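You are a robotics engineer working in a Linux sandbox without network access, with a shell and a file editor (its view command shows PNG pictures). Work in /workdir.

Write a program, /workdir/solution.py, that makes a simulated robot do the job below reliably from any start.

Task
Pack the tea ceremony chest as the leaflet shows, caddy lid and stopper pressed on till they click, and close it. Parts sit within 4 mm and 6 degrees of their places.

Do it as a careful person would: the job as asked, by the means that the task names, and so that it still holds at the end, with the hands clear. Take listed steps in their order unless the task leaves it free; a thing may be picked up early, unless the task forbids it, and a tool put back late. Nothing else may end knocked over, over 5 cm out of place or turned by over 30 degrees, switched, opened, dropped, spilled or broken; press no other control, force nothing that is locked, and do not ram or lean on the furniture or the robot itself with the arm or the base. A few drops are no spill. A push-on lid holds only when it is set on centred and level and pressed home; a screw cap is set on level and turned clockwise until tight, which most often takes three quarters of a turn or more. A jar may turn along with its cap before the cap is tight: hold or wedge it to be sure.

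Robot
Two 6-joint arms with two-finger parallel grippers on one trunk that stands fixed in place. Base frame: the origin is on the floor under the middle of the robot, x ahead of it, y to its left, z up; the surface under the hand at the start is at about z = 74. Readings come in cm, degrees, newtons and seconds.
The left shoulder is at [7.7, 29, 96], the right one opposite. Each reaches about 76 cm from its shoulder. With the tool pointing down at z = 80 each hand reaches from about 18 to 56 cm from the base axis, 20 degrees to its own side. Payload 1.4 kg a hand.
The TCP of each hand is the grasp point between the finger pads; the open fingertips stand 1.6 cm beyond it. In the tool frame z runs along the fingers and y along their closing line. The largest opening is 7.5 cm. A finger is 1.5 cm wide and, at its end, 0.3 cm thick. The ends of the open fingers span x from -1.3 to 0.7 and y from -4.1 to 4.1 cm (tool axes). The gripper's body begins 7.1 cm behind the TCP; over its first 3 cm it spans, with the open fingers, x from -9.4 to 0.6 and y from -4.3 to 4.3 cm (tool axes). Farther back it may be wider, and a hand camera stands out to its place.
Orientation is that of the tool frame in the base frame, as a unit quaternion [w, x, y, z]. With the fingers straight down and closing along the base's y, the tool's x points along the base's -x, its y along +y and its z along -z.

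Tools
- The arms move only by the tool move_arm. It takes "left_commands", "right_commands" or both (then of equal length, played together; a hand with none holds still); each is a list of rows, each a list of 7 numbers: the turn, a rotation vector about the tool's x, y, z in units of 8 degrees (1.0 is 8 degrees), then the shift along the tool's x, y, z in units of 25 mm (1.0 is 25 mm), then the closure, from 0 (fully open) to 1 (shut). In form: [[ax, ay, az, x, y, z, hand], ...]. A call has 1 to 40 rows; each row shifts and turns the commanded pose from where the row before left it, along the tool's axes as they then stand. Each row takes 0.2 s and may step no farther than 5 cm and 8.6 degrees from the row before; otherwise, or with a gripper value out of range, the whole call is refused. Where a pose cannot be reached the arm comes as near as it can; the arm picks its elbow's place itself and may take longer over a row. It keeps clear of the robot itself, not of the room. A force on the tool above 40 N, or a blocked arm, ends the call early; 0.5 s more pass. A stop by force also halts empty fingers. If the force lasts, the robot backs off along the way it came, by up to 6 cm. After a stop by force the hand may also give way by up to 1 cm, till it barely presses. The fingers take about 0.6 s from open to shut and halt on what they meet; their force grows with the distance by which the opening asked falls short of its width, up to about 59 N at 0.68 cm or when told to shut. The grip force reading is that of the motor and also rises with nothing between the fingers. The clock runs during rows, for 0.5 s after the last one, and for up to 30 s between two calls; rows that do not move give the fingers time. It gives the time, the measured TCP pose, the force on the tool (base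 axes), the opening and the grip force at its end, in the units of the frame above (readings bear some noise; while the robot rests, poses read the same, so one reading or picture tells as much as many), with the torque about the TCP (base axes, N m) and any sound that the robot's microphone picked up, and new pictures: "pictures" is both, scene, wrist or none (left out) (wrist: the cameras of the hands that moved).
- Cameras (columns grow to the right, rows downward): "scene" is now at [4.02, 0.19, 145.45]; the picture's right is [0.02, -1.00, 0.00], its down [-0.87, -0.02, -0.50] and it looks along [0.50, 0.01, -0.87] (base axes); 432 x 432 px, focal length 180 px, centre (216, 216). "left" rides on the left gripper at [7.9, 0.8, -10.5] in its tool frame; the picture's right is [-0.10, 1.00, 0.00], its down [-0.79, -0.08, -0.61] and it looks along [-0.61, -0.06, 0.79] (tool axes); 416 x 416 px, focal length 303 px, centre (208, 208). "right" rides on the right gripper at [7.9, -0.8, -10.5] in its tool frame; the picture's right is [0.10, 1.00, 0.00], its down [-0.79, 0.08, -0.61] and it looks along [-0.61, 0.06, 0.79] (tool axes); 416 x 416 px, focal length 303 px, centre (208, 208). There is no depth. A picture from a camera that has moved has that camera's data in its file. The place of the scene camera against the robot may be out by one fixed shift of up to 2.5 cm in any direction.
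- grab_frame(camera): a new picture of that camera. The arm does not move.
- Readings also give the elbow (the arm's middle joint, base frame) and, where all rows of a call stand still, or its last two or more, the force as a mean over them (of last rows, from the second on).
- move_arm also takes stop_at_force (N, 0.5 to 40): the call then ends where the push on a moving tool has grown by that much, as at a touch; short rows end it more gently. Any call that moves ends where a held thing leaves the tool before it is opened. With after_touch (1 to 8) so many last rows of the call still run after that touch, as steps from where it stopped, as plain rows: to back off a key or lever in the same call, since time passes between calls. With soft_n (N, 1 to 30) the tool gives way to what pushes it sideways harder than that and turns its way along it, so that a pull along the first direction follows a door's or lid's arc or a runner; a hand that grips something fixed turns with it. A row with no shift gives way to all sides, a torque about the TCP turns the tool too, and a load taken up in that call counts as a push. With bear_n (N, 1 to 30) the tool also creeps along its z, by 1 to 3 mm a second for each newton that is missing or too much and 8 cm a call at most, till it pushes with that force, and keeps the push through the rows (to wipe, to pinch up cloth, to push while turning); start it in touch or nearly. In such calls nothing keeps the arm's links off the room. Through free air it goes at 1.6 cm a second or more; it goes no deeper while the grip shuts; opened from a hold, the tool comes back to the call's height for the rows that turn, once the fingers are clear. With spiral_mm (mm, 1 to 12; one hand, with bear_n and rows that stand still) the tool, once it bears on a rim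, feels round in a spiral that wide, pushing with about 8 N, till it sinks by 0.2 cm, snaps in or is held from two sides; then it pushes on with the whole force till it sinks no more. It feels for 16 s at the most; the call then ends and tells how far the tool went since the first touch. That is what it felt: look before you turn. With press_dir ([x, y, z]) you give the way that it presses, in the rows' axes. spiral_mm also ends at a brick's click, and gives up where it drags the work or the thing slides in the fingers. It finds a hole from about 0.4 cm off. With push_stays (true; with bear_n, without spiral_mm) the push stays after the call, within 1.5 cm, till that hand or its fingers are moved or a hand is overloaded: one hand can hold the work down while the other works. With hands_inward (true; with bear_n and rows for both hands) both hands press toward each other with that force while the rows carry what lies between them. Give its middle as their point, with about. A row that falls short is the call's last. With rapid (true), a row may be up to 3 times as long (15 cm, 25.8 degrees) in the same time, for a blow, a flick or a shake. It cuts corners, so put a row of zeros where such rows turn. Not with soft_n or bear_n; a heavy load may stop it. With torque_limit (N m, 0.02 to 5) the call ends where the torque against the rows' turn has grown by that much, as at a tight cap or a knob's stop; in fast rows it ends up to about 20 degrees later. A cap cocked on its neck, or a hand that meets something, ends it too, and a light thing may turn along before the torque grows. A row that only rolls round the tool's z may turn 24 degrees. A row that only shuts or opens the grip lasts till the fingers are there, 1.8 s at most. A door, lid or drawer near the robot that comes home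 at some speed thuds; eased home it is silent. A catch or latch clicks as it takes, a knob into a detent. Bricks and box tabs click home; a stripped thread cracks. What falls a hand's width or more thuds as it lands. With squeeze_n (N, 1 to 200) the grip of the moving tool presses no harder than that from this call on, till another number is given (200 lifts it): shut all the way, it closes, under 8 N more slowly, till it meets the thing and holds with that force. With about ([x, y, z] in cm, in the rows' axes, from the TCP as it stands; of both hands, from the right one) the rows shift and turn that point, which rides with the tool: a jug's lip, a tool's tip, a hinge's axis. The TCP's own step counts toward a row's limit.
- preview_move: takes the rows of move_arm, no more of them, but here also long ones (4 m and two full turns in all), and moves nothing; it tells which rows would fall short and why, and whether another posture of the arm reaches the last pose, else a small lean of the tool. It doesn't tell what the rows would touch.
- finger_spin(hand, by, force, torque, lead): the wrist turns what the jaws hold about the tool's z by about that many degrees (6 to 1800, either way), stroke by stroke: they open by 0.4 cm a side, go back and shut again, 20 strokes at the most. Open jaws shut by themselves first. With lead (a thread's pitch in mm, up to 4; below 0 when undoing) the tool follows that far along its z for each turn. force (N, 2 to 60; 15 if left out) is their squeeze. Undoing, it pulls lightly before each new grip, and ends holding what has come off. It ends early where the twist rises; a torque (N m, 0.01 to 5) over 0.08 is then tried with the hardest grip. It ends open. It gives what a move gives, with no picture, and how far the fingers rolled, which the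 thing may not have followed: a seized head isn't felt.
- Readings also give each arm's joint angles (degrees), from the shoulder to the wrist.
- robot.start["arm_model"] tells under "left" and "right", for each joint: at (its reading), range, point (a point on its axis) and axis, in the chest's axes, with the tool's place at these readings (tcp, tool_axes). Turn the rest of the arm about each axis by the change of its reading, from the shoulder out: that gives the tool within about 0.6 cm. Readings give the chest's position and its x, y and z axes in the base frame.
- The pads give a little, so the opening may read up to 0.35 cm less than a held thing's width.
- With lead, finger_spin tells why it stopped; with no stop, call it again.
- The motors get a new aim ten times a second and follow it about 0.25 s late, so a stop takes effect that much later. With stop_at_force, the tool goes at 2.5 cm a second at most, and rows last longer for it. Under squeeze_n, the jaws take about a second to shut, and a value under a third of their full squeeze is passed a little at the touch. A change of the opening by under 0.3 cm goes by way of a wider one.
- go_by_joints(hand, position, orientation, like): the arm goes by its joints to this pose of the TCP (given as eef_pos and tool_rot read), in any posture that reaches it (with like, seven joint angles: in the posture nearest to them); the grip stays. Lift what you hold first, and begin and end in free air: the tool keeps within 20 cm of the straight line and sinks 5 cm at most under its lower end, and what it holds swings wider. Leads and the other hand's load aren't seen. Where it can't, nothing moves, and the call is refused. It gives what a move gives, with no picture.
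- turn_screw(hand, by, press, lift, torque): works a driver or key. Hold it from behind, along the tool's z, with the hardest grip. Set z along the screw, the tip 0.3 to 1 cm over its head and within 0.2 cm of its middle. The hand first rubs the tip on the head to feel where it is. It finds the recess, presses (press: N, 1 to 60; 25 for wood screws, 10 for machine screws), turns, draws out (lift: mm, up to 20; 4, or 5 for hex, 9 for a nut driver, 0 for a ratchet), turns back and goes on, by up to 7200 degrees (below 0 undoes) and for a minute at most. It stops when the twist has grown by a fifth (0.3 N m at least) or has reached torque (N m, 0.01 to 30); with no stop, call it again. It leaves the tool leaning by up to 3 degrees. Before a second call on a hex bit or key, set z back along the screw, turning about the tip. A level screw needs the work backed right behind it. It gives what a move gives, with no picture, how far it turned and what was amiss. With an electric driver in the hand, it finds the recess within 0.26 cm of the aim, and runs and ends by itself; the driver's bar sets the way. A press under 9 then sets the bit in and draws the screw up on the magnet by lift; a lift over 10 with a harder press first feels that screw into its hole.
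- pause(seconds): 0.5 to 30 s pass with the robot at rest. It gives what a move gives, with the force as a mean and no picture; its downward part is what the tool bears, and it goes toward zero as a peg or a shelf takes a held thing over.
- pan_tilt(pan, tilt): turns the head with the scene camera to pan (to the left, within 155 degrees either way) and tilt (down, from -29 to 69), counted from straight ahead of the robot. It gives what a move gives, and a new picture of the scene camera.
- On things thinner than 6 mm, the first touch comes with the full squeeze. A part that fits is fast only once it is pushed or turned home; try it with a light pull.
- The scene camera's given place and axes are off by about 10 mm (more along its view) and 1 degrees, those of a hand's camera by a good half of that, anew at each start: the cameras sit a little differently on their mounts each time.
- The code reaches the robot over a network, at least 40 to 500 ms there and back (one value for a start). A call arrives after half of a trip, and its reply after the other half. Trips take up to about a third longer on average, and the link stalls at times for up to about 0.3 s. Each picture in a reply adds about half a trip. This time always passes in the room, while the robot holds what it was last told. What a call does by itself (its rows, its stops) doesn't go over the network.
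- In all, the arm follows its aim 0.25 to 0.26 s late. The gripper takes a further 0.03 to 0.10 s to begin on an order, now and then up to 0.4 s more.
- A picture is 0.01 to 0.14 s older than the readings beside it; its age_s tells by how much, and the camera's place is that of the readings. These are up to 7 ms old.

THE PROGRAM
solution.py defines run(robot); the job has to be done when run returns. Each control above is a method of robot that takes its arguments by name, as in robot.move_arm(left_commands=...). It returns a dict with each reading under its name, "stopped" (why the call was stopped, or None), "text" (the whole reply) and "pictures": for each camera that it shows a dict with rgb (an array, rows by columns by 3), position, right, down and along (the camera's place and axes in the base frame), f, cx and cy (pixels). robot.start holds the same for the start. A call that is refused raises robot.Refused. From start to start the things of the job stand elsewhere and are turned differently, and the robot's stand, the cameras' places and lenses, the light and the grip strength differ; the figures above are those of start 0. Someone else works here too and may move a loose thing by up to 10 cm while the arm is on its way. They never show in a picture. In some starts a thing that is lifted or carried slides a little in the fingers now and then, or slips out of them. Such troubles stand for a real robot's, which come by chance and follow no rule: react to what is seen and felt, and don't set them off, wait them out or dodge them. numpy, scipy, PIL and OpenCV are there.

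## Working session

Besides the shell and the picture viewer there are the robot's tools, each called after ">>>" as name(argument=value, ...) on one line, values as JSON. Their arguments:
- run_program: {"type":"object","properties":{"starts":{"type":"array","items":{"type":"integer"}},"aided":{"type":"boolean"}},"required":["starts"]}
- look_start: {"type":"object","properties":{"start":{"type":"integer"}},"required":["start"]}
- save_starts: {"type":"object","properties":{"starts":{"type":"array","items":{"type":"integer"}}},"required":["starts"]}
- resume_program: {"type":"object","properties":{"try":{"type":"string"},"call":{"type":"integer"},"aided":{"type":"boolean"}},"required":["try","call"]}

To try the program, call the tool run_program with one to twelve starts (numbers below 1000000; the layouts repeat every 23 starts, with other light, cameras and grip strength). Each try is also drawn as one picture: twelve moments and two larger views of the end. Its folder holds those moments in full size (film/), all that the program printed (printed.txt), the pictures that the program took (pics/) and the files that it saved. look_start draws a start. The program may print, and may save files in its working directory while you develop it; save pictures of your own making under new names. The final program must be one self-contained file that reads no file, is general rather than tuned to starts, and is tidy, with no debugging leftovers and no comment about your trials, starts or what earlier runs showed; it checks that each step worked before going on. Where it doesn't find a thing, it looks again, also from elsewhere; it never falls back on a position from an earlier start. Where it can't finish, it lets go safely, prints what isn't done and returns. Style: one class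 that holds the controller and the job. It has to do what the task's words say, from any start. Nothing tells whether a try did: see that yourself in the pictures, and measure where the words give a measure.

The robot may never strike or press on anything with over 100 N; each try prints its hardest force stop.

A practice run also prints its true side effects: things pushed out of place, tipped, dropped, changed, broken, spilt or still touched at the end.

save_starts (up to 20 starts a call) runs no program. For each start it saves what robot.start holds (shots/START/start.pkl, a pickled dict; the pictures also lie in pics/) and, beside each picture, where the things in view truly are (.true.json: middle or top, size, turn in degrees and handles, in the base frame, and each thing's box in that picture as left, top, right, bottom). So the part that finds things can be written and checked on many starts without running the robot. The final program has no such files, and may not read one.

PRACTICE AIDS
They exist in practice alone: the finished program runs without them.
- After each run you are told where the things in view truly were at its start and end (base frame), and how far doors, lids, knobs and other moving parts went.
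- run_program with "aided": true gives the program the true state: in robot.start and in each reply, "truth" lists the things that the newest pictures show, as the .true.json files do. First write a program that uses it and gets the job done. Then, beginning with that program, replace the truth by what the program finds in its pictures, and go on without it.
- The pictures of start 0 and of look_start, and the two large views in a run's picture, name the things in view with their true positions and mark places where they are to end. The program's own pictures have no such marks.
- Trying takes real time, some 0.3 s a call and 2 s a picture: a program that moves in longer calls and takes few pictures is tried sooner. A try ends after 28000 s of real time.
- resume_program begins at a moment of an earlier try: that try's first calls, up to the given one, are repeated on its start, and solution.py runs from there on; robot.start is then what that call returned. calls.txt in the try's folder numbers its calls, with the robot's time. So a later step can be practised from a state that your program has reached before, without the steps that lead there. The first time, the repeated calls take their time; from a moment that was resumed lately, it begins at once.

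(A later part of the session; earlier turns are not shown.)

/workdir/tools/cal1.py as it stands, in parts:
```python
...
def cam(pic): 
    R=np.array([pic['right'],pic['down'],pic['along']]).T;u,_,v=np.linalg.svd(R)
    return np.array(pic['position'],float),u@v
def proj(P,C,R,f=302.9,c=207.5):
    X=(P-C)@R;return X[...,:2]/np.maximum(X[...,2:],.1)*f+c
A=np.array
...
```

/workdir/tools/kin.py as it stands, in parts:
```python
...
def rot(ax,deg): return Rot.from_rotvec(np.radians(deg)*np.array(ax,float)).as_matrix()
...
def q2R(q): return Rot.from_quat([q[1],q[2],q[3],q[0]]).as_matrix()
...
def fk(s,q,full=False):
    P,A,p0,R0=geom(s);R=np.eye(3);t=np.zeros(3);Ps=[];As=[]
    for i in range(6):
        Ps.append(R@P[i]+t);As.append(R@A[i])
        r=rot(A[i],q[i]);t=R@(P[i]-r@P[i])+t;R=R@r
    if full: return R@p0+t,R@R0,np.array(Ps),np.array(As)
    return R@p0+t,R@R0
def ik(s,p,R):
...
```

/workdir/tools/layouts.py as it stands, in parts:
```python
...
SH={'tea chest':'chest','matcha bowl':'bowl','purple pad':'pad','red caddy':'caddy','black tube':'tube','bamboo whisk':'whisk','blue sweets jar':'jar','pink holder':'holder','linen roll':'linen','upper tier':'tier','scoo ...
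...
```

```bash
cd /workdir; cat src/e5.py; cat tools/cal1.py; cat tools/cal2.py; cat tools/rect.py; cat tools/layouts.py; cat tools/grid.py
```

```text
CAM=np.array([7.9,0,-10.5])
OFF={'left':np.array([-.24,.82,-.83,.95,.37,.46]),'right':np.array([.05,.22,.09,-.19,.37,1.8])}
DB=np.array([.3,.9,.7,.7,.45,.45]);BI=np.array([0,.2,0,.1,0,0])
def view(target,dist,head,pitch,ang=25):
    R=toolR(head,pitch);v=np.array([-np.sin(np.radians(ang)),0,np.cos(np.radians(ang))])
    return np.array(target)-R@(v*dist+CAM),R
class D(Dev):
    def q(s,h): return ik(S[h],*s.pose(h))
    def true(s,h): return fk(S[h],s.q(h)+OFF[h])
    def mv(s,h,p,R,step=4,tag='',**k):
        p=np.array(p,float);p0,R0=s.true(h);rv=Rot.from_matrix(R0.T@R).as_rotvec()
        n=int(max(1,np.ceil(np.linalg.norm(p-p0)/step),np.ceil(np.degrees(np.linalg.norm(rv))/6)))
        q0=s.q(h);lead=ik(S[h],*s.cmd[h])-q0;P=[]
        for t in np.linspace(0,1,n+1)[1:]:
            q=ik(S[h],p0+(p-p0)*t,R0@Rot.from_rotvec(rv*t).as_matrix())-OFF[h];dq=q-q0;q0=q
            lead=np.where(np.abs(dq)>.06,np.sign(dq)*DB-BI,lead);a=fk(S[h],q+lead)
            b=P[-1] if P else s.cmd[h];r2=Rot.from_matrix(b[1].T@a[1]).as_rotvec()
            if np.linalg.norm(a[0]-b[0])>4.9 or np.linalg.norm(r2)>.148: P.append(((a[0]+b[0])/2,b[1]@Rot.from_rotvec(r2/2).as_matrix()))
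            P.append(a)
        r=s.path(h,P,tag,**k)
        sh=[r[x] for x in r if 'out of reach' in x]
        if sh or r['stopped']: print('!!',sh,r['stopped']);s.cmd[h]=s.pose(h)
        return s.true(h)[0]-p
    def servo(s,h,p,R,n=2,**k):
        print(h[0],' '.join(str(s.mv(h,p,R,**k)) for i in range(n)))
    def grip(s,h,w,**k):
        s.g[h]=1-w/7.5;t=s.r['clock'];r=s.path(h,[s.cmd[h]],'grip',**k);print('grip',w,r[h+'_grip_width'],r[h+'_finger_force'],'t %.1f'%(r['clock']-t))
def run(robot):
    d=D(robot)
    def show(h,c,R,w,sp,sR,name,sq=15):
        o='left' if h=='right' else 'right';c=np.array(c);print(name)
        d.g[h]=1-w/7.5;d.mv(h,[c[0],c[1],90],R);d.servo(h,c+[0,0,4],R,2);d.grab(h,'pre '+name);d.servo(h,c,R,2,step=1.5);d.grip(h,0,squeeze_n=sq)
        d.mv(h,[c[0],c[1],92],R);d.mv(h,sp,sR);d.grab(h,'own '+name);d.grab(o,'side '+name)
        d.mv(h,[c[0],c[1],92],R);d.servo(h,c+[0,0,1],R,1);d.servo(h,c+[0,0,-.4],R,1,step=.5);print(d.r[h+'_wrist_force']);d.servo(h,c,R,1);d.grip(h,w);d.mv(h,[c[0],c[1],90],R)
    try:
        sp=np.array([36,-8,92.])
        d.mv('left',[30,25,98],toolR(0,10));d.mv('left',*view(sp-[0,0,1],25,-75,66,22))
        show('right',[35.8,-22.3,77.75],toolR(20,0),4,sp,toolR(60,0),'stopper')
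        show('right',[41.5,-39.4,75.85],toolR(-20,0),7,sp,toolR(15,0),'cap')
        show('right',[43.9,-31.4,77.8],toolR(-40,0),7,sp,toolR(105,0),'caddy')
        show('right',[41.9,-24.7,81],toolR(20,0),4,sp,toolR(-60,0),'whisk')
        show('right',[55.7,-25.9,77.3],toolR(-10,20),5.6,sp,toolR(15,20),'jar')
        show('right',[51.3-4.6,-17.5,80.6],toolR(90,0),3,sp+[-4,-2,1],toolR(90,0),'bowl',40)
        sp=np.array([38,14,92.]);d.mv('left',[35,15,94],toolR(-30,10))
        d.mv('right',*view(sp-[0,0,1],34,80,66,22))
        show('left',[35,2,78],toolR(-90,0),4,sp,toolR(-90,0),'lid',200)
        show('left',[53,27.2,77.5],toolR(-90,0),4,sp,toolR(-90,0),'tier',200)
        d.mv('right',[28,-40,98],toolR(0,10))
        R=toolR(-90,0);c=np.array([45.8,8,83.5]);d.mv('left',c+[0,0,5],R);d.servo('left',c,R);d.grip('left',0);d.servo('left',c-[1.5,0,0],R,1,step=.3);print(d.r['left_wrist_force']);d.servo('left',c,R,1);d.grip('left',4);d.mv('left',c+[0,0,8],R)
    finally: d.save()
import sys;sys.path.insert(0,'tools')
from kin import *
import pickle,cv2
from scipy.ndimage import map_coordinates
from layouts import truth
def box_edges(c,h,step=0.5,which='all'):
    P=[];T=[]
    for ax in range(3):
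        a,b=[k for k in range(3) if k!=ax]
        for sa in (-1,1):
            for sb in (-1,1):
                if which=='top' and not (ax<2 and sb==1): continue
                n=max(1,int(2*h[ax]/step));t=((np.arange(n)+.5)/n*2-1)*h[ax]
                p=np.zeros((n,3));p[:,ax]=t;p[:,a]=sa*h[a];p[:,b]=sb*h[b]
                P.append(p+c);T.append(np.tile(np.eye(3)[ax],(n,1)))
    return np.vstack(P),np.vstack(T)
def hit(P,C,c,h):
    D=C-P;D[np.abs(D)<1e-9]=1e-9
    a=(c-h+.03-P)/D;b=(c+h-.03-P)/D
    lo=np.minimum(a,b).max(1);hi=np.maximum(a,b).min(1)
    return (hi>np.maximum(lo,0))&(lo<1)
def cam(pic): 
    R=np.array([pic['right'],pic['down'],pic['along']]).T;u,_,v=np.linalg.svd(R)
    return np.array(pic['position'],float),u@v
def proj(P,C,R,f=302.9,c=207.5):
    X=(P-C)@R;return X[...,:2]/np.maximum(X[...,2:],.1)*f+c
A=np.array
edges=[box_edges(A([53,2,79.3]),A([7.5,11.1,4.3]),which='top'),box_edges(A([53,2,79.3]),A([6.9,10.5,4.3]),which='top'),box_edges(A([53,27.2,76.6]),A([7.5,11.1,1.6]),which='top'),box_edges(A([53,27.2,76.6]),A([6.9,10.5,1.6]),which='top'),box_edges(A([35,2,75.9]),A([7.5,11.1,.3]),which='top'),box_edges(A([44.5,2,74.5]),A([17,37,.5]),1,which='top')]
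occ=[(A([53+sx*7.2,y,z]),A([.3,11.1,hz])) for sx in(-1,1) for y,z,hz in((2,79.3,4.3),(27.2,76.6,1.6))]+[(A([53,y+sx*10.8,z]),A([7.5,.3,hz])) for sx in(-1,1) for y,z,hz in((2,79.3,4.3),(27.2,76.6,1.6))]+[(A([35,2,75.9]),A([7.5,11.1,.3]))]
EP=np.vstack([e[0] for e in edges]);ET=np.vstack([e[1] for e in edges])
def masks(l):
    M={}
    for h in ('left','right'):
        st=np.array([r['pictures'][h]['rgb'].max(2) for t,c,r in l if h in r.get('pictures',{}) and r[h+'_grip_width']>7.4])
        M[h]=cv2.dilate(((np.percentile(st,80,axis=0)<95)|(np.arange(416)[:,None]>300)).astype(np.uint8),np.ones((7,7)))>0
    return M
def samp(im,uv): return cv2.remap(im,uv[...,0].astype(np.float32),uv[...,1].astype(np.float32),cv2.INTER_LINEAR,borderMode=cv2.BORDER_REPLICATE)
def vis(C,R,mask,EP=EP,ET=ET,occ=occ):
    uv=proj(EP,C,R);k=(uv>3).all(1)&(uv<412).all(1)
    k[k]&=~mask[uv[k,1].astype(int),uv[k,0].astype(int)]
    for c,h in occ: k&=~hit(EP,C,c,h)
    t=proj(EP[k]+.01*ET[k],C,R)-uv[k];t/=np.linalg.norm(t,axis=1,keepdims=True)
    return k,uv[k],np.c_[-t[:,1],t[:,0]]
def find(im,uv,n,w):
    s=np.arange(-w-1,w+1.01,.5);t=np.c_[n[:,1],-n[:,0]]
    pr=sum(samp(im,uv[:,None]+s[None,:,None]*n[:,None]+o*t[:,None]) for o in (-1.5,0,1.5))/3
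    g=np.linalg.norm(pr[:,2:]-pr[:,:-2],axis=2);s=s[2:-2]
    pk=(g[:,1:-1]>=g[:,2:])&(g[:,1:-1]>g[:,:-2])
    sc=np.sqrt(g[:,1:-1])*pk*np.exp(-.5*(s/(.6*w))**2);j=sc.argmax(1);i=np.arange(len(j))
    a,b,c=g[i,j],g[i,j+1],g[i,j+2]
    return s[j]+.25*(a-c)/np.minimum(a-2*b+c,-1e-6),np.where(pk[i,j],b,0)
def fit(pic,mask,C,R,coarse=True):
    im=cv2.GaussianBlur(pic['rgb'].astype(np.float32),(0,0),.7)
    if coarse:
        b=cv2.GaussianBlur(im,(0,0),.7);gx=cv2.Sobel(b,-1,1,0)/8;gy=cv2.Sobel(b,-1,0,1)/8
        xx=(gx*gx).sum(2);yy=(gy*gy).sum(2);xy=(gx*gy).sum(2)
        F=np.dstack([xx-yy,2*xy])/(xx+yy+60)[...,None];F[mask]=0;F=cv2.GaussianBlur(F,(0,0),1.5);F=np.pad(F,((60,60),(60,60),(0,0)))
        best=(-1,)
        for a in np.arange(-7,7.1,1):
            R1=R@Rz(a);k,uv,n=vis(C,R1,mask);w=np.c_[n[:,0]**2-n[:,1]**2,2*n[:,0]*n[:,1]]
            g=np.arange(-7,7.1,.5);rv=np.array([(x,y,0) for x in g for y in g]);Rs=R1@Rot.from_rotvec(np.radians(rv)).as_matrix()
            sc=(samp(F,proj(EP[k],C,Rs)+60)*w).sum((1,2));j=sc.argmax()
            if sc[j]>best[0]: best=(sc[j],Rs[j])
        R=best[1]
    C0=C.copy()
    for w in (7,5,4,3,3,2,2):
        k,uv,n=vis(C,R,mask);d,g=find(im,uv,n,w)
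        J=np.array([((proj(EP[k],C+e[:3]*1e-3,rot(e[3:],1e-3)@R)-uv)*n).sum(1)*1e3 for e in np.eye(6)]).T
        x=np.zeros(6)
        for it in range(5):
            W=g**2/(g**2+100)/(1+((d-J@x)/(w*.25))**2)/.25
            H=J.T@(J*W[:,None])+np.diag([1,1,1,.1,.1,.1]);x=np.linalg.solve(H,J.T@(W*d)+np.r_[C0-C,0,0,0])
        C=C+x[:3];R=rot(x[3:],1)@R
    return C,R,np.linalg.inv(H),np.mean((np.abs(d)<.7)&(g>6)),uv
if __name__=='__main__':
    l=pickle.load(open('runs/006_start2/log.pkl','rb'));M=masks(l);out=[];ims=[]
    for i,(tag,c,r) in enumerate(l):
        if tag!='cal':continue
        h=c[0];pic=r['pictures'][h];C0,R0=cam(pic);C,R,cov,fr,uv=fit(pic,M[h],C0,R0)
        out.append((i,h,C,R,cov,fr));Rt=q2R(r[h+'_tool_rot'])
        print(i,h[0],'%.2f'%fr,len(uv),C-C0,np.degrees(Rot.from_matrix(R@R0.T).as_rotvec())@Rt,'sd',np.sqrt(np.diag(cov)).max().round(2),np.delete(r[h+'_joint angles'],2).astype(int))
        im=cv2.resize(pic['rgb'],None,fx=2,fy=2)[:,:,::-1].copy()
        for u in uv: cv2.circle(im,tuple(np.round(u*2+.5).astype(int).tolist()),1,(0,0,255),-1)
        ims.append(im[:600])
    pickle.dump(out,open('tmp/cal1.pkl','wb'))
    cv2.imwrite('tmp/m.png',np.vstack([np.hstack([ims[2],ims[5]]),np.hstack([ims[44],ims[53]])]))
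from cal1 import *
S={'left':1,'right':-1}
l=pickle.load(open('runs/006_start2/log.pkl','rb'));M=masks(l);out=pickle.load(open('tmp/cal1.pkl','rb'))
def basis(i,h,use):
    tag,c,r=l[i];p=A(r[h+'_eef_pos']);Rt=q2R(r[h+'_tool_rot']);q=ik(S[h],p,Rt);_,_,P,Ax=fk(S[h],q,True);C0,R0=cam(r['pictures'][h])
    Jq=np.hstack([np.radians(np.cross(Ax,C0-P)),Ax]).T
    ms=[(1.47,(P[1]+P[2])/2,2),(1.0,(P[2]+P[3])/2,3),(.47,(P[3]+P[4])/2,4),(.4,P[4],5),(.8,P[4]+Rt[:,2]*7,6)]
    tau=A([sum(m*np.cross(x-P[j],[0,0,-.0981])@Ax[j] for m,x,k in ms if k>j) for j in range(6)])
    dq=q-ik(S[h],c[1],c[2])-[0,.1,0,0,0,0]
    B=[];sd=[]
    if 'o' in use: B.append(Jq);sd+=[2]*6
    if 'm' in use: B.append(np.kron(np.eye(2),Rt));sd+=[.6]*6
    if 'g' in use: B.append(Jq*tau);sd+=[.3]*6
    if 'b' in use: B.append(Jq*np.tanh(dq/.2));sd+=[.3]*6
    if 's' in use: B.append(Jq*np.tanh(tau/.05));sd+=[.3]*6
    if 'w' in use: B.append(np.block([[np.eye(3),np.radians(np.cross(np.eye(3),C0-P[0])).T],[np.zeros((3,3)),np.eye(3)]]));sd+=[.5]*6
    if 'k' in use: B.append(Jq*(q-[25,25,85,60,90,0])/57);sd+=[.5]*6
    return np.hstack(B),A(sd),C0,R0
def solve(h,use,out,thr):
    H=0;b=0;rows=[]
    for i,hh,C,R,cov,fr in out:
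        if hh!=h or fr<thr: continue
        B,sd,C0,R0=basis(i,h,use);y=np.r_[C-C0,np.degrees(Rot.from_matrix(R@R0.T).as_rotvec())]
        W=np.linalg.inv(cov*4+np.diag([.03]*3+[.06]*3)**2);H=H+B.T@W@B;b=b+B.T@W@y;rows.append((B,y))
    x=np.linalg.solve(H+np.diag(sd**-2.),b);res=A([y-B@x for B,y in rows])
    return x,res
if __name__=='__main__':
  for rep in range(2):
    new=[]
    for h in S:
        x,res=solve(h,'omg',out,.75)
        for i,hh,*_ in out:
            if hh!=h:continue
            B,sd,C0,R0=basis(i,h,'omg');y=B@x
            C,R,cov,fr,uv=fit(l[i][2]['pictures'][h],M[h],C0+y[:3],rot(y[3:],1)@R0,False);new.append((i,h,C,R,cov,fr))
    out=new;print(np.round([o[5] for o in out],2))
  pickle.dump(out,open('tmp/cal2.pkl','wb'))
  for use in ('o','om','omg','omb','oms','omw','omk','omgb','omgbswk'):
    for h in S:
        x,res=solve(h,use,out,.7);print(use,h,res.std(0))
        if use in('om','omgb','omgbswk'): print(x.reshape(-1,6))
from cal1 import *
l=pickle.load(open('runs/006_start2/log.pkl','rb'));M=masks(l);out=pickle.load(open('tmp/cal2.pkl','rb'))
from scipy.optimize import least_squares
V=[(cv2.GaussianBlur(l[i][2]['pictures'][h]['rgb'].astype(np.float32),(0,0),.6),M[h],C,R,h) for i,h,C,R,cov,fr in out if fr>.75]
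def sweep(c,half,z,res=.025):
    xs=np.arange(half[0],-half[0],-res);ys=np.arange(half[1],-half[1],-res)
    G=np.stack([*np.meshgrid(xs+c[0],ys+c[1],indexing='ij'),np.full((len(xs),len(ys)),z)],-1);acc=0;W=0
    for im,m,C,R,h in V:
        uv=proj(G,C,R);w=(samp(np.pad((~m)[1:-1,1:-1],1).astype(np.float32),uv)>.99)
        g=G[::8,::8];k=np.ones(g.shape[:2],bool)
        for cc,hh in occ: k&=~hit(g.reshape(-1,3),C,cc,hh).reshape(k.shape)
        w=w*cv2.resize(k.astype(np.float32),w.shape[::-1])*((C[2]-z)/np.linalg.norm(G-C,axis=2)**1.3)**10
        acc=acc+samp(im,uv)*w[...,None];W=W+w
    return acc/(W[...,None]+1e-20)
def pfit(gen,x0,ws=(4,3,2,2),V=V):
    x=A(x0,float)
    for w in ws:
        obs=[]
        for im,m,C,R,h in V:
            P,T,v=gen(x,C);k,uv,n=vis(C,R,m,P,T)
            if k.sum()<3: continue
            d,g=find(im,uv,n,w);obs.append((C,R,k,uv+d[:,None]*n,n,g/np.sqrt(g*g+200)*v[k]))
        f=lambda x:np.concatenate([((proj(gen(x,C)[0][k],C,R)-u)*n).sum(1)*g for C,R,k,u,n,g in obs])
        r=least_squares(f,x,loss='cauchy',f_scale=w*.25);x=r.x
    return x,np.median(np.abs(r.fun[r.fun!=0]))
ph=np.arange(0,6.28,.2);U=np.c_[np.cos(ph),np.sin(ph),0*ph];Tn=np.c_[-np.sin(ph),np.cos(ph),0*ph]
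def ring(x,C):
    cx,cy,ri,ro,z0,z1=x;c=A([cx+53,cy+2,0]);near=U@(C-c)>0
    return np.vstack([c+U*ro+np.where(near,z0,z1)[:,None]*[0,0,1],c+U*ri+np.where(near,z1,z0)[:,None]*[0,0,1]]),np.vstack([Tn,Tn]),np.ones(2*len(U))
def seg(a,b,n=10): t=(np.arange(n)+.5)[:,None]/n;a=A(a);b=A(b);return a+(b-a)*t,np.tile((b-a)/np.linalg.norm(b-a),(n,1))
def cat(L): return np.vstack([a for (a,b),v in L]),np.vstack([b for (a,b),v in L]),np.concatenate([np.full(len(a),float(v)) for (a,b),v in L])
def rect(x,C):
    cx,cy,hx,hy,z=x
    return cat([(seg([cx+s*hx,cy-hy,z],[cx+s*hx,cy+hy,z]),1) for s in(-1,1)]+[(seg([cx-hx,cy+s*hy,z],[cx+hx,cy+s*hy,z]),1) for s in(-1,1)])
def bar(x,C):
    cx,cy,hx,hy,z0,z1=x
    return cat([(seg([cx+s*hx,cy-hy,z],[cx+s*hx,cy+hy,z]),j or s*(C[0]-cx)>hx+4) for s in(-1,1) for j,z in enumerate((z0,z1))]+[(seg([cx-hx,cy+s*hy,z],[cx+hx,cy+s*hy,z],3),j or s*(C[1]-cy)>hy+4) for s in(-1,1) for j,z in enumerate((z0,z1))])
def cradle(x,C):
    cx,cy,wi,wo,li,lo,l0,z0,z1=x;L=[]
    for e in(-1,1):
        for s in(-1,1):
            nr=s*(C[0]-cx)>1.2
            L+=[(seg([cx+s*wo,cy+e*l0,z0 if nr else z1],[cx+s*wo,cy+e*lo,z0 if nr else z1],4),1),(seg([cx+s*wi,cy+e*l0,z1 if nr else z0],[cx+s*wi,cy+e*li,z1 if nr else z0],4),1)]
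            z=z1 if e*(C[1]-cy)>6.5 else z0;L+=[(seg([cx+s*wi,cy+e*l0,z],[cx+s*wo,cy+e*l0,z],1),1)]
        nr=e*(C[1]-cy)>8.8
        L+=[(seg([cx-wo,cy+e*lo,z0 if nr else z1],[cx+wo,cy+e*lo,z0 if nr else z1],4),1),(seg([cx-wi,cy+e*li,z1 if nr else z0],[cx+wi,cy+e*li,z1 if nr else z0],4),1)]
    return cat(L)
if __name__=='__main__':
    m=np.hstack([sweep([53,27.2],[8,11.5],75.7,.03),sweep([53,2],[8,11.5],75.8,.03)])
    cv2.imwrite('tmp/m.png',m[:,:,::-1]);print(m.shape)
import json,pickle,glob,numpy as np,os
def truth(s):
    T={}
    for k in (s%23,s%23+23):
      for c in ['scene','left','right']:
        f=f'/workdir/shots/{k}/pics/000_{c}.true.json'
        if os.path.exists(f):
          for t in json.load(open(f))['things']: T[t['name']]=t
    return T
SH={'tea chest':'chest','matcha bowl':'bowl','purple pad':'pad','red caddy':'caddy','black tube':'tube','bamboo whisk':'whisk','blue sweets jar':'jar','pink holder':'holder','linen roll':'linen','upper tier':'tier','scoop case':'case','folded hand fan':'fan','chest lid':'lid','caddy lid':'cap','straw stopper':'stopper'}
if __name__=='__main__':
  for s in range(23):
    T=truth(s);o=f'{s:2d} '
    for n,k in SH.items():
        if n not in T: o+=k+':?  ';continue
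        c=T[n]['centre'];dl=np.hypot(c[0]-6,c[1]-30);dr=np.hypot(c[0]-6,c[1]+30)
        if k=='chest': o+=f'chest{c[0]:.0f},{c[1]:.0f} L{dl:.0f} R{dr:.0f} '
        else: o+=f"{k}:{min(dl,dr):.0f}"+(f"/T{T[n]['tilt']}" if T[n]['tilt'] else '')+' '
    print(o)
import sys,cv2,numpy as np,argparse
a=argparse.ArgumentParser(); a.add_argument('f',nargs='+'); a.add_argument('-s',type=float,default=1); a.add_argument('-c',type=int,default=3); a.add_argument('-r',action='store_true'); a.add_argument('-o',default='tmp/m.png'); a.add_argument('--crop',type=int,nargs=4)
a=a.parse_args()
ims=[]
for f in a.f:
    im=cv2.imread(f)
    if a.crop: x0,y0,x1,y1=a.crop; im=im[y0:y1,x0:x1]
    if a.r: im=im[::-1,::-1]
    im=cv2.resize(im,None,fx=a.s,fy=a.s,interpolation=cv2.INTER_CUBIC if a.s>1 else cv2.INTER_AREA)
    cv2.putText(im,f.split('/')[-1][:-4],(3,12),0,0.45,(255,0,255),1)
    ims.append(im)
H=max(i.shape[0] for i in ims);W=max(i.shape[1] for i in ims)
c=min(a.c,len(ims));n=-(-len(ims)//c)
m=np.zeros((H*n,W*c,3),np.uint8)
for k,i in enumerate(ims): m[k//c*H:k//c*H+i.shape[0],k%c*W:k%c*W+i.shape[1]]=i
cv2.imwrite(a.o,m)
```

```bash
cd /workdir; python tools/layouts.py; python tools/grid.py $(for i in 0 1 8 9 10 12; do echo shots/$i/pics/000_scene.png; done) -s 1.5 -c 3 --crop 0 40 432 340
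```

```text
 0 chest53,2 L55 R57 bowl:46 pad:55 caddy:31 tube:31/T16 whisk:24 jar:24 holder:20 linen:47 tier:47 case:33 fan:27 lid:40 cap:39/T16 stopper:58 
 1 chest53,2 L55 R57 bowl:49 pad:68 caddy:35 tube:54 whisk:40 jar:38 holder:26 linen:26 tier:47 case:35 fan:26 lid:40 cap:26/T22 stopper:21 
 2 chest53,2 L55 R57 bowl:47 pad:26 caddy:38 tube:54 whisk:36 jar:50 holder:26 linen:25 tier:47 case:33 fan:20/T90 lid:40 cap:37 stopper:31 
 3 chest53,2 L55 R57 bowl:47 pad:46/T21 caddy:38 tube:58/T16 whisk:37 jar:59 holder:21 linen:19 tier:47 case:34 fan:29 lid:39 cap:26 stopper:41 
 4 chest53,5 L53 R58 bowl:37 pad:45 caddy:39 tube:28 whisk:53 jar:45 holder:22 linen:52 tier:46 case:33 fan:29 lid:39 cap:57 stopper:24 
 5 chest57,10 L55 R65 bowl:52 pad:52 caddy:61 tube:43/T21 whisk:28 jar:35 holder:26 linen:49 tier:51 case:39 fan:31 lid:39 cap:30 stopper:29 
 6 chest58,-3 L62 R59 bowl:41 pad:70 caddy:29 tube:55 whisk:51 jar:43 holder:25 linen:53 tier:53 case:40 fan:37 lid:43 cap:40 stopper:29 
 7 chest53,2 L55 R57 bowl:51 pad:57/T20 caddy:33 tube:49 whisk:20 jar:26 holder:23 linen:27 tier:47 case:34 fan:27 lid:40 cap:37 stopper:50 
 8 chest53,-3 L57 R54 bowl:45 pad:45 caddy:27 tube:61/T90 whisk:29 jar:35 holder:48 linen:41 tier:51 case:35 fan:31 lid:40 cap:24/T13 stopper:33 
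 9 chest53,-2 L57 R54 bowl:46 pad:48 caddy:34 tube:53 whisk:44 jar:19/T21 holder:?  linen:35 tier:40 case:23 fan:28 lid:40 cap:33 stopper:26/T90 
10 chest53,12 L50 R63 bowl:51 pad:68 caddy:23/T80 tube:35 whisk:50 jar:59 holder:35 linen:43 tier:47 case:40 fan:22 lid:34 cap:40 stopper:61 
11 chest53,2 L55 R57 bowl:46 pad:41 caddy:57/T22 tube:26 whisk:49 jar:36 holder:33 linen:20 tier:47 case:34 fan:24 lid:40 cap:25/T19 stopper:38 
12 chest58,-14 L68 R54 bowl:50 pad:56 caddy:37 tube:68/T90 whisk:43/T95 jar:49 holder:27 linen:29 tier:56 case:46 fan:37 lid:37 cap:44 stopper:36 
13 chest53,2 L55 R57 bowl:47 pad:56 caddy:44 tube:58/T17 whisk:32 jar:30 holder:34 linen:22 tier:47 case:35/T7 fan:25 lid:40 cap:43 stopper:32 
14 chest58,-8 L64 R56 bowl:50 pad:31/T24 caddy:40 tube:67/T90 whisk:27 jar:38 holder:46 linen:39 tier:54 case:41 fan:28/T6 lid:40 cap:62 stopper:60 
15 chest58,7 L57 R64 bowl:53 pad:49 caddy:42 tube:29/T16 whisk:67/T95 jar:42/T90 holder:33 linen:59 tier:52 case:43/T7 fan:32 lid:41 cap:29/T20 stopper:34 
16 chest58,-3 L62 R59 bowl:55 pad:56 caddy:42 tube:41 whisk:33 jar:31 holder:44 linen:51 tier:53 case:40 fan:32 lid:43 cap:63/T14 stopper:51 
17 chest58,7 L57 R64 bowl:53 pad:58 caddy:44 tube:28 whisk:56 jar:31/T23 holder:25/T90 linen:29/T90 tier:52 case:40 fan:32 lid:41 cap:34 stopper:49 
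18 chest53,-3 L57 R54 bowl:46 pad:56 caddy:36 tube:27 whisk:41 jar:26 holder:22 linen:40 tier:48 case:37 fan:32 lid:40 cap:63 stopper:31 
19 chest53,2 L55 R57 bowl:55 pad:51 caddy:28 tube:30 whisk:20 jar:51 holder:23 linen:42 tier:47 case:35 fan:27 lid:40 cap:44 stopper:45 
20 chest57,-3 L61 R58 bowl:50 pad:45 caddy:37 tube:33 whisk:31 jar:64/T90 holder:27 linen:47/T90 tier:52 case:40 fan:36 lid:43 cap:39 stopper:28 
21 chest58,-3 L62 R59 bowl:63 pad:51 caddy:41 tube:50 whisk:40 jar:28 holder:28 linen:57 tier:53 case:40 fan:35 lid:43 cap:58 stopper:37 
22 chest58,7 L57 R64 bowl:44 pad:53 caddy:45 tube:?  whisk:34 jar:28 holder:41 linen:63 tier:52 case:40 fan:33 lid:41 cap:62/T24 stopper:36 
```

View /workdir/tmp/m.png

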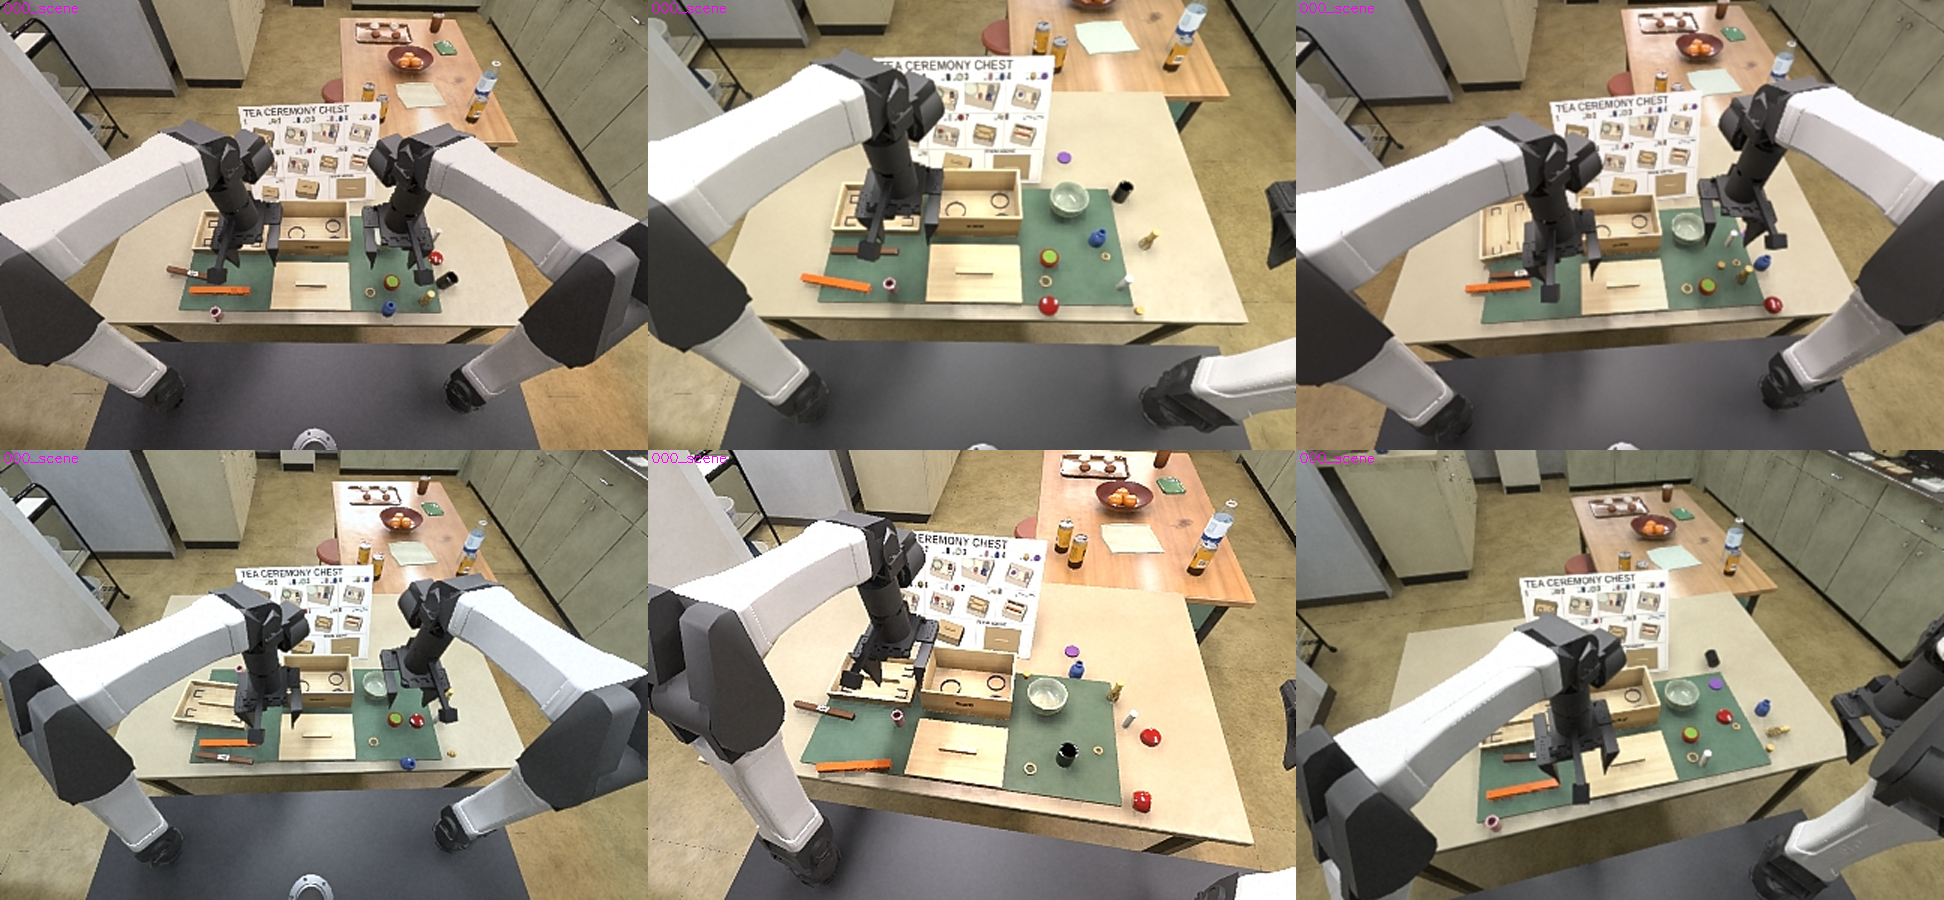

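```bash
cd /workdir; python - <<'E'
import pickle,cv2,numpy as np
l=pickle.load(open('runs/010_start2/log.pkl','rb'))
ims=[]
for n in ['stopper','cap','caddy','whisk','jar','bowl']:
    col=[]
    for k in ('pre','own','side'):
        for t,c,r in l:
            if t==k+' '+n: col.append(list(r['pictures'].values())[0]['rgb'][:330,40:376,::-1])
    ims.append(np.vstack(col))
cv2.imwrite('tmp/m.png',np.hstack(ims))
l=pickle.load(open('runs/006_start2/log.pkl','rb'))
print([(i,t) for i,(t,c,r) in enumerate(l) if r.get('pictures') and t!='cal'])
for t in l[0][2]['truth']: print(t)
E
ls runs/010_start2 runs/010_start2/pics | head -40
```

```text
[(0, 'start'), (65, 'matcha bowl'), (66, 'blue sweets jar'), (67, 'black tube'), (68, 'caddy lid'), (69, 'red caddy'), (70, 'bamboo whisk'), (71, 'straw stopper'), (72, 'purple pad'), (73, 'linen roll'), (76, 'upper tier'), (77, 'scoop case'), (78, 'pink holder'), (79, 'folded hand fan'), (80, 'chest lid'), (82, '')]
{'name': 'tea chest', 'centre': [53.0, 2.0, 79.3], 'size': [22.2, 15.0, 8.6], 'yaw': -90.0, 'tilt': 0, 'foot_top_z': [75.0, 83.6]}
{'name': 'matcha bowl', 'centre': [51.3, -17.5, 77.8], 'size': [9.6, 9.6, 5.6], 'yaw': -90.0, 'tilt': 0, 'foot_top_z': [75.0, 80.6]}
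{'name': 'purple pad', 'centre': [31.9, -27.4, 75.4], 'size': [4.2, 4.2, 0.9], 'yaw': 138.0, 'tilt': 0, 'foot_top_z': [75.0, 75.9]}
{'name': 'red caddy', 'centre': [43.9, -31.4, 76.6], 'size': [4.6, 4.6, 3.2], 'yaw': 148.0, 'tilt': 0, 'foot_top_z': [75.0, 78.2]}
{'name': 'black tube', 'centre': [59.1, -39.4, 76.5], 'size': [4.0, 4.0, 5.0], 'yaw': 101.0, 'tilt': 0, 'foot_top_z': [74.0, 79.0]}
{'name': 'bamboo whisk', 'centre': [41.9, -24.7, 78.4], 'size': [3.0, 3.0, 6.8], 'yaw': 21.0, 'tilt': 0, 'foot_top_z': [75.0, 81.8]}
{'name': 'blue sweets jar', 'centre': [55.7, -25.9, 77.5], 'size': [3.8, 3.8, 5.0], 'yaw': 77.0, 'tilt': 0, 'foot_top_z': [75.0, 80.0]}
{'name': 'pink holder', 'centre': [32.0, 26.6, 77.0], 'size': [2.6, 2.6, 4.0], 'yaw': -1.0, 'tilt': 0, 'foot_top_z': [75.0, 79.0]}
{'name': 'linen roll', 'centre': [28.5, -18.9, 78.0], 'size': [1.7, 1.7, 6.0], 'yaw': 17.0, 'tilt': 0, 'foot_top_z': [75.0, 81.0]}
{'name': 'upper tier', 'centre': [53.0, 27.2, 76.6], 'size': [22.2, 15.0, 3.2], 'yaw': -90.0, 'tilt': 0, 'foot_top_z': [75.0, 78.2]}
{'name': 'scoop case', 'centre': [38.5, 33.2, 75.8], 'size': [17.0, 1.8, 1.7], 'yaw': 74.0, 'tilt': 0, 'foot_top_z': [75.0, 76.7]}
{'name': 'folded hand fan', 'centre': [25.6, 26.6, 74.9], 'size': [17.0, 1.8, 1.6], 'yaw': 85.0, 'tilt': 90, 'foot_top_z': [74.0, 75.8]}
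{'name': 'chest lid', 'centre': [35.0, 2.0, 76.3], 'size': [22.2, 15.0, 2.6], 'yaw': -90.0, 'tilt': 0, 'foot_top_z': [75.0, 77.6]}
{'name': 'caddy lid', 'centre': [41.5, -39.4, 75.0], 'size': [4.7, 4.7, 2.0], 'yaw': -33.0, 'tilt': 0, 'foot_top_z': [74.0, 76.0]}
{'name': 'straw stopper', 'centre': [35.8, -22.3, 76.1], 'size': [1.8, 1.8, 2.2], 'yaw': -92.0, 'tilt': 0, 'foot_top_z': [75.0, 77.2]}
{'name': 'green work board', 'centre': [44.5, 2.0, 74.9], 'size': [74.0, 34.0, 1.8], 'yaw': -90.0, 'tilt': 0, 'foot_top_z': [74.0, 75.8]}
runs/010_start2:
calls.txt
film
film.png
log.pkl
pics
printed.txt
solution.py

runs/010_start2/pics:
000_left.json
000_left.png
000_right.json
000_right.png
000_scene.json
000_scene.png
007_right.json
007_right.png
015_right.json
015_right.png
016_left.json
016_left.png
028_right.json
028_right.png
035_right.json
035_right.png
036_left.json
036_left.png
048_right.json
048_right.png
056_right.json
056_right.png
057_left.json
057_left.png
069_right.json
069_right.png
077_right.json
077_right.png
078_left.json
078_left.png
```

View /workdir/tmp/m.png

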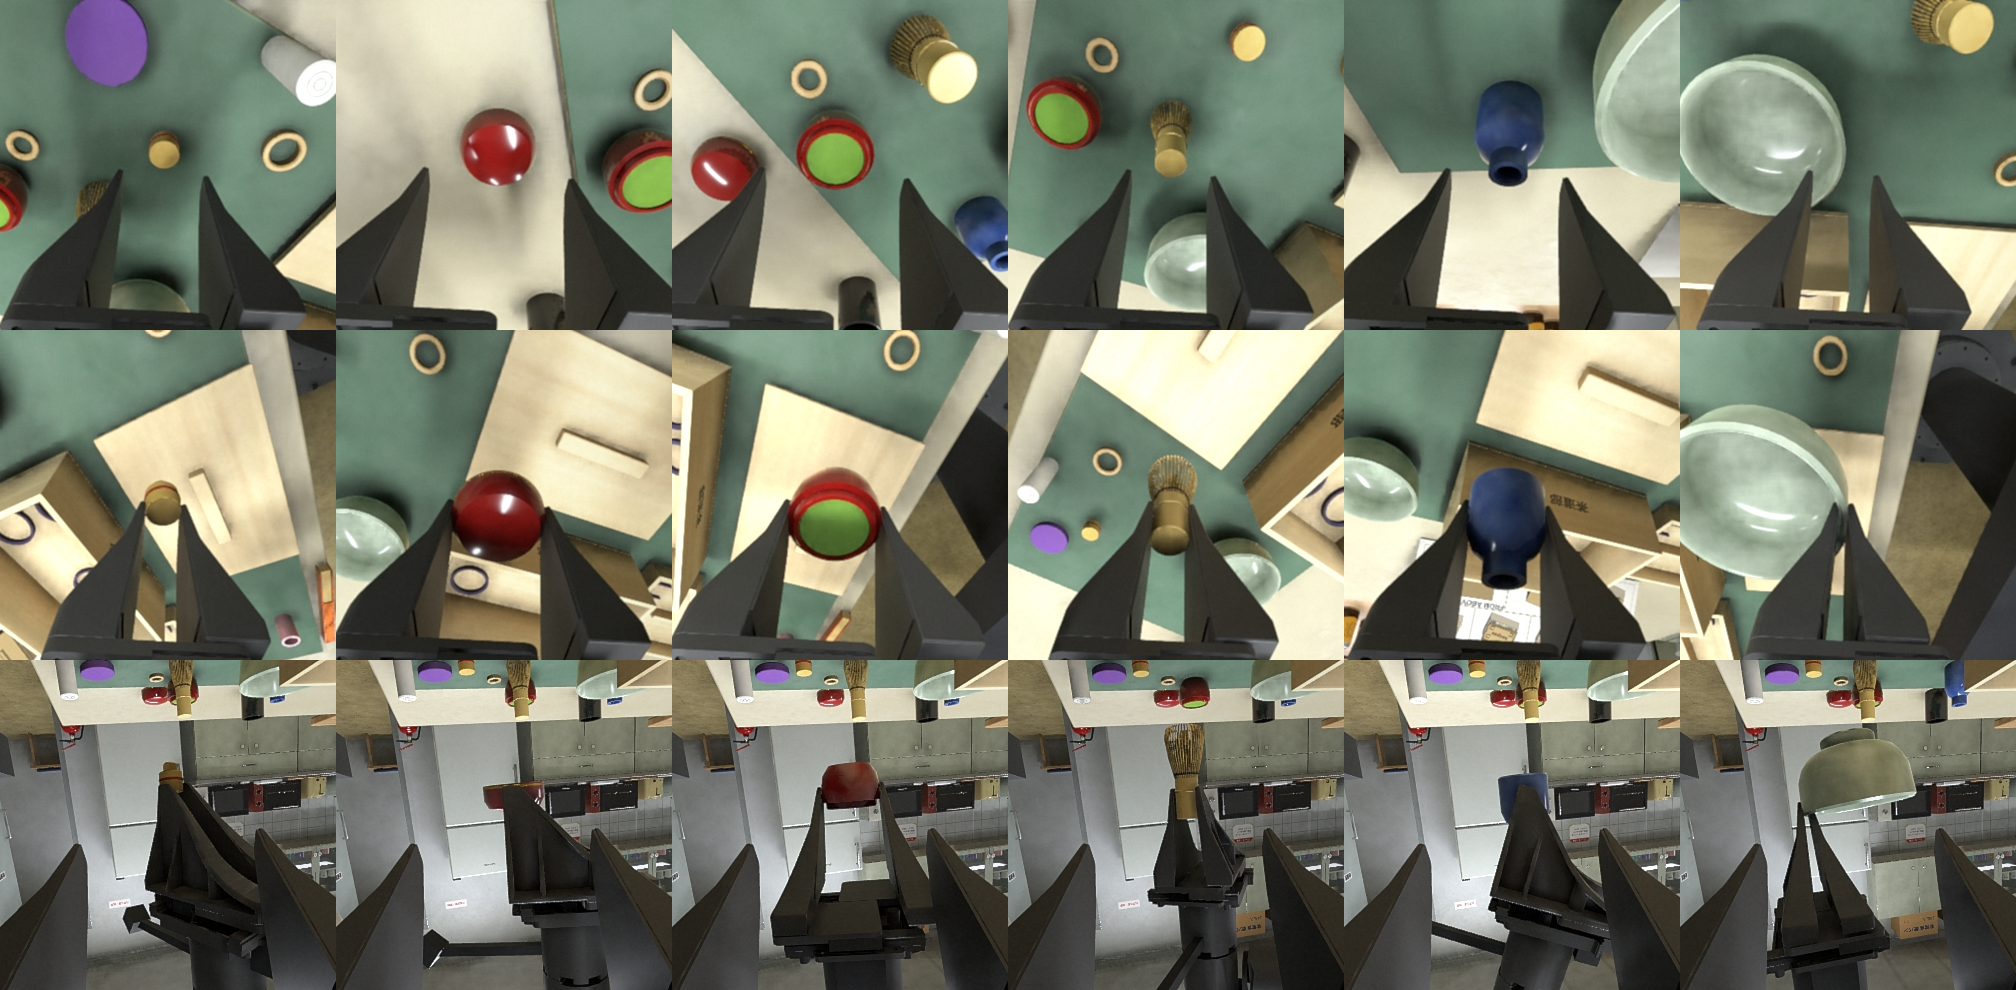

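```bash
cd /workdir; cat > tools/prof.py <<'E'
from cal1 import *
S={'left':1,'right':-1}
OFF={'left':np.array([-.24,.82,-.83,.95,.37,.46]),'right':np.array([.05,.22,.09,-.19,.37,1.8])}
MS={'left':A([-.53,.01,.98]),'right':A([.59,.24,-1.26])}
def truecam(r,h):
    p=A(r[h+'_eef_pos']);Rt=q2R(r[h+'_tool_rot']);C0,R0=cam(r['pictures'][h]);p1,R1=fk(S[h],ik(S[h],p,Rt)+OFF[h])
    return p1+R1@(Rt.T@(C0-p)+MS[h]),R1@rot([0,-.15,.15],1)@Rt.T@R0,p1,R1
def rectify(im,C,R,c,H,half,px=480,up=A([0,0,1.])):
    v=c-C;u=np.cross(v,up);u/=np.linalg.norm(u);g=np.linspace(-half,half,px)
    G=c+g[None,:,None]*u-g[:,None,None]*up;uv=proj(G,C,R).astype(np.float32)
    o=cv2.remap(im,uv[...,0],uv[...,1],cv2.INTER_CUBIC);o=(255*(o/255.)**.65).astype(np.uint8)[:,:,::-1].copy()
    for a in np.arange(-6,6.1,.5):
      for z in np.arange(0,8,.5):
        x=int(round((a+half)/2/half*(px-1)));y=int(round((half-(z-H/2))/2/half*(px-1)));cv2.circle(o,(x,y),2 if a%1==0 and z%1==0 else 1,(255,255,0) if z and a else (255,0,255),-1)
    return o
if __name__=='__main__':
  l=pickle.load(open('runs/010_start2/log.pkl','rb'))
  from layouts import SH
  ims=[]
  for t,c,r in l:
    if t.startswith('side') and t[5:] not in('lid','tier'):
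        T=[x for x in r['truth'] if SH.get(x['name'])==t[5:]][0];C,R,_,_=truecam(r,'left');c=A(T['centre']);print(t,T,C,truecam(r,'right')[2])
        ims.append(rectify(r['pictures']['left']['rgb'],C,R,c,T['size'][2],max(T['size'])/2+.5,600))
  cv2.imwrite('tmp/m.png',np.vstack([np.hstack(ims[:3]),np.hstack(ims[3:6])]))
E
python tools/prof.py
```

```text
Traceback (most recent call last):
  File "/workdir/tools/prof.py", line 22, in <module>
    T=[x for x in r['truth'] if SH.get(x['name'])==t[5:]][0];C,R,_,_=truecam(r,'left');c=A(T['centre']);print(t,T,C,truecam(r,'right')[2])
                                                                                                                    ~~~~~~~^^^^^^^^^^^
  File "/workdir/tools/prof.py", line 6, in truecam
    p=A(r[h+'_eef_pos']);Rt=q2R(r[h+'_tool_rot']);C0,R0=cam(r['pictures'][h]);p1,R1=fk(S[h],ik(S[h],p,Rt)+OFF[h])
                                                            ~~~~~~~~~~~~~^^^
KeyError: 'right'
```

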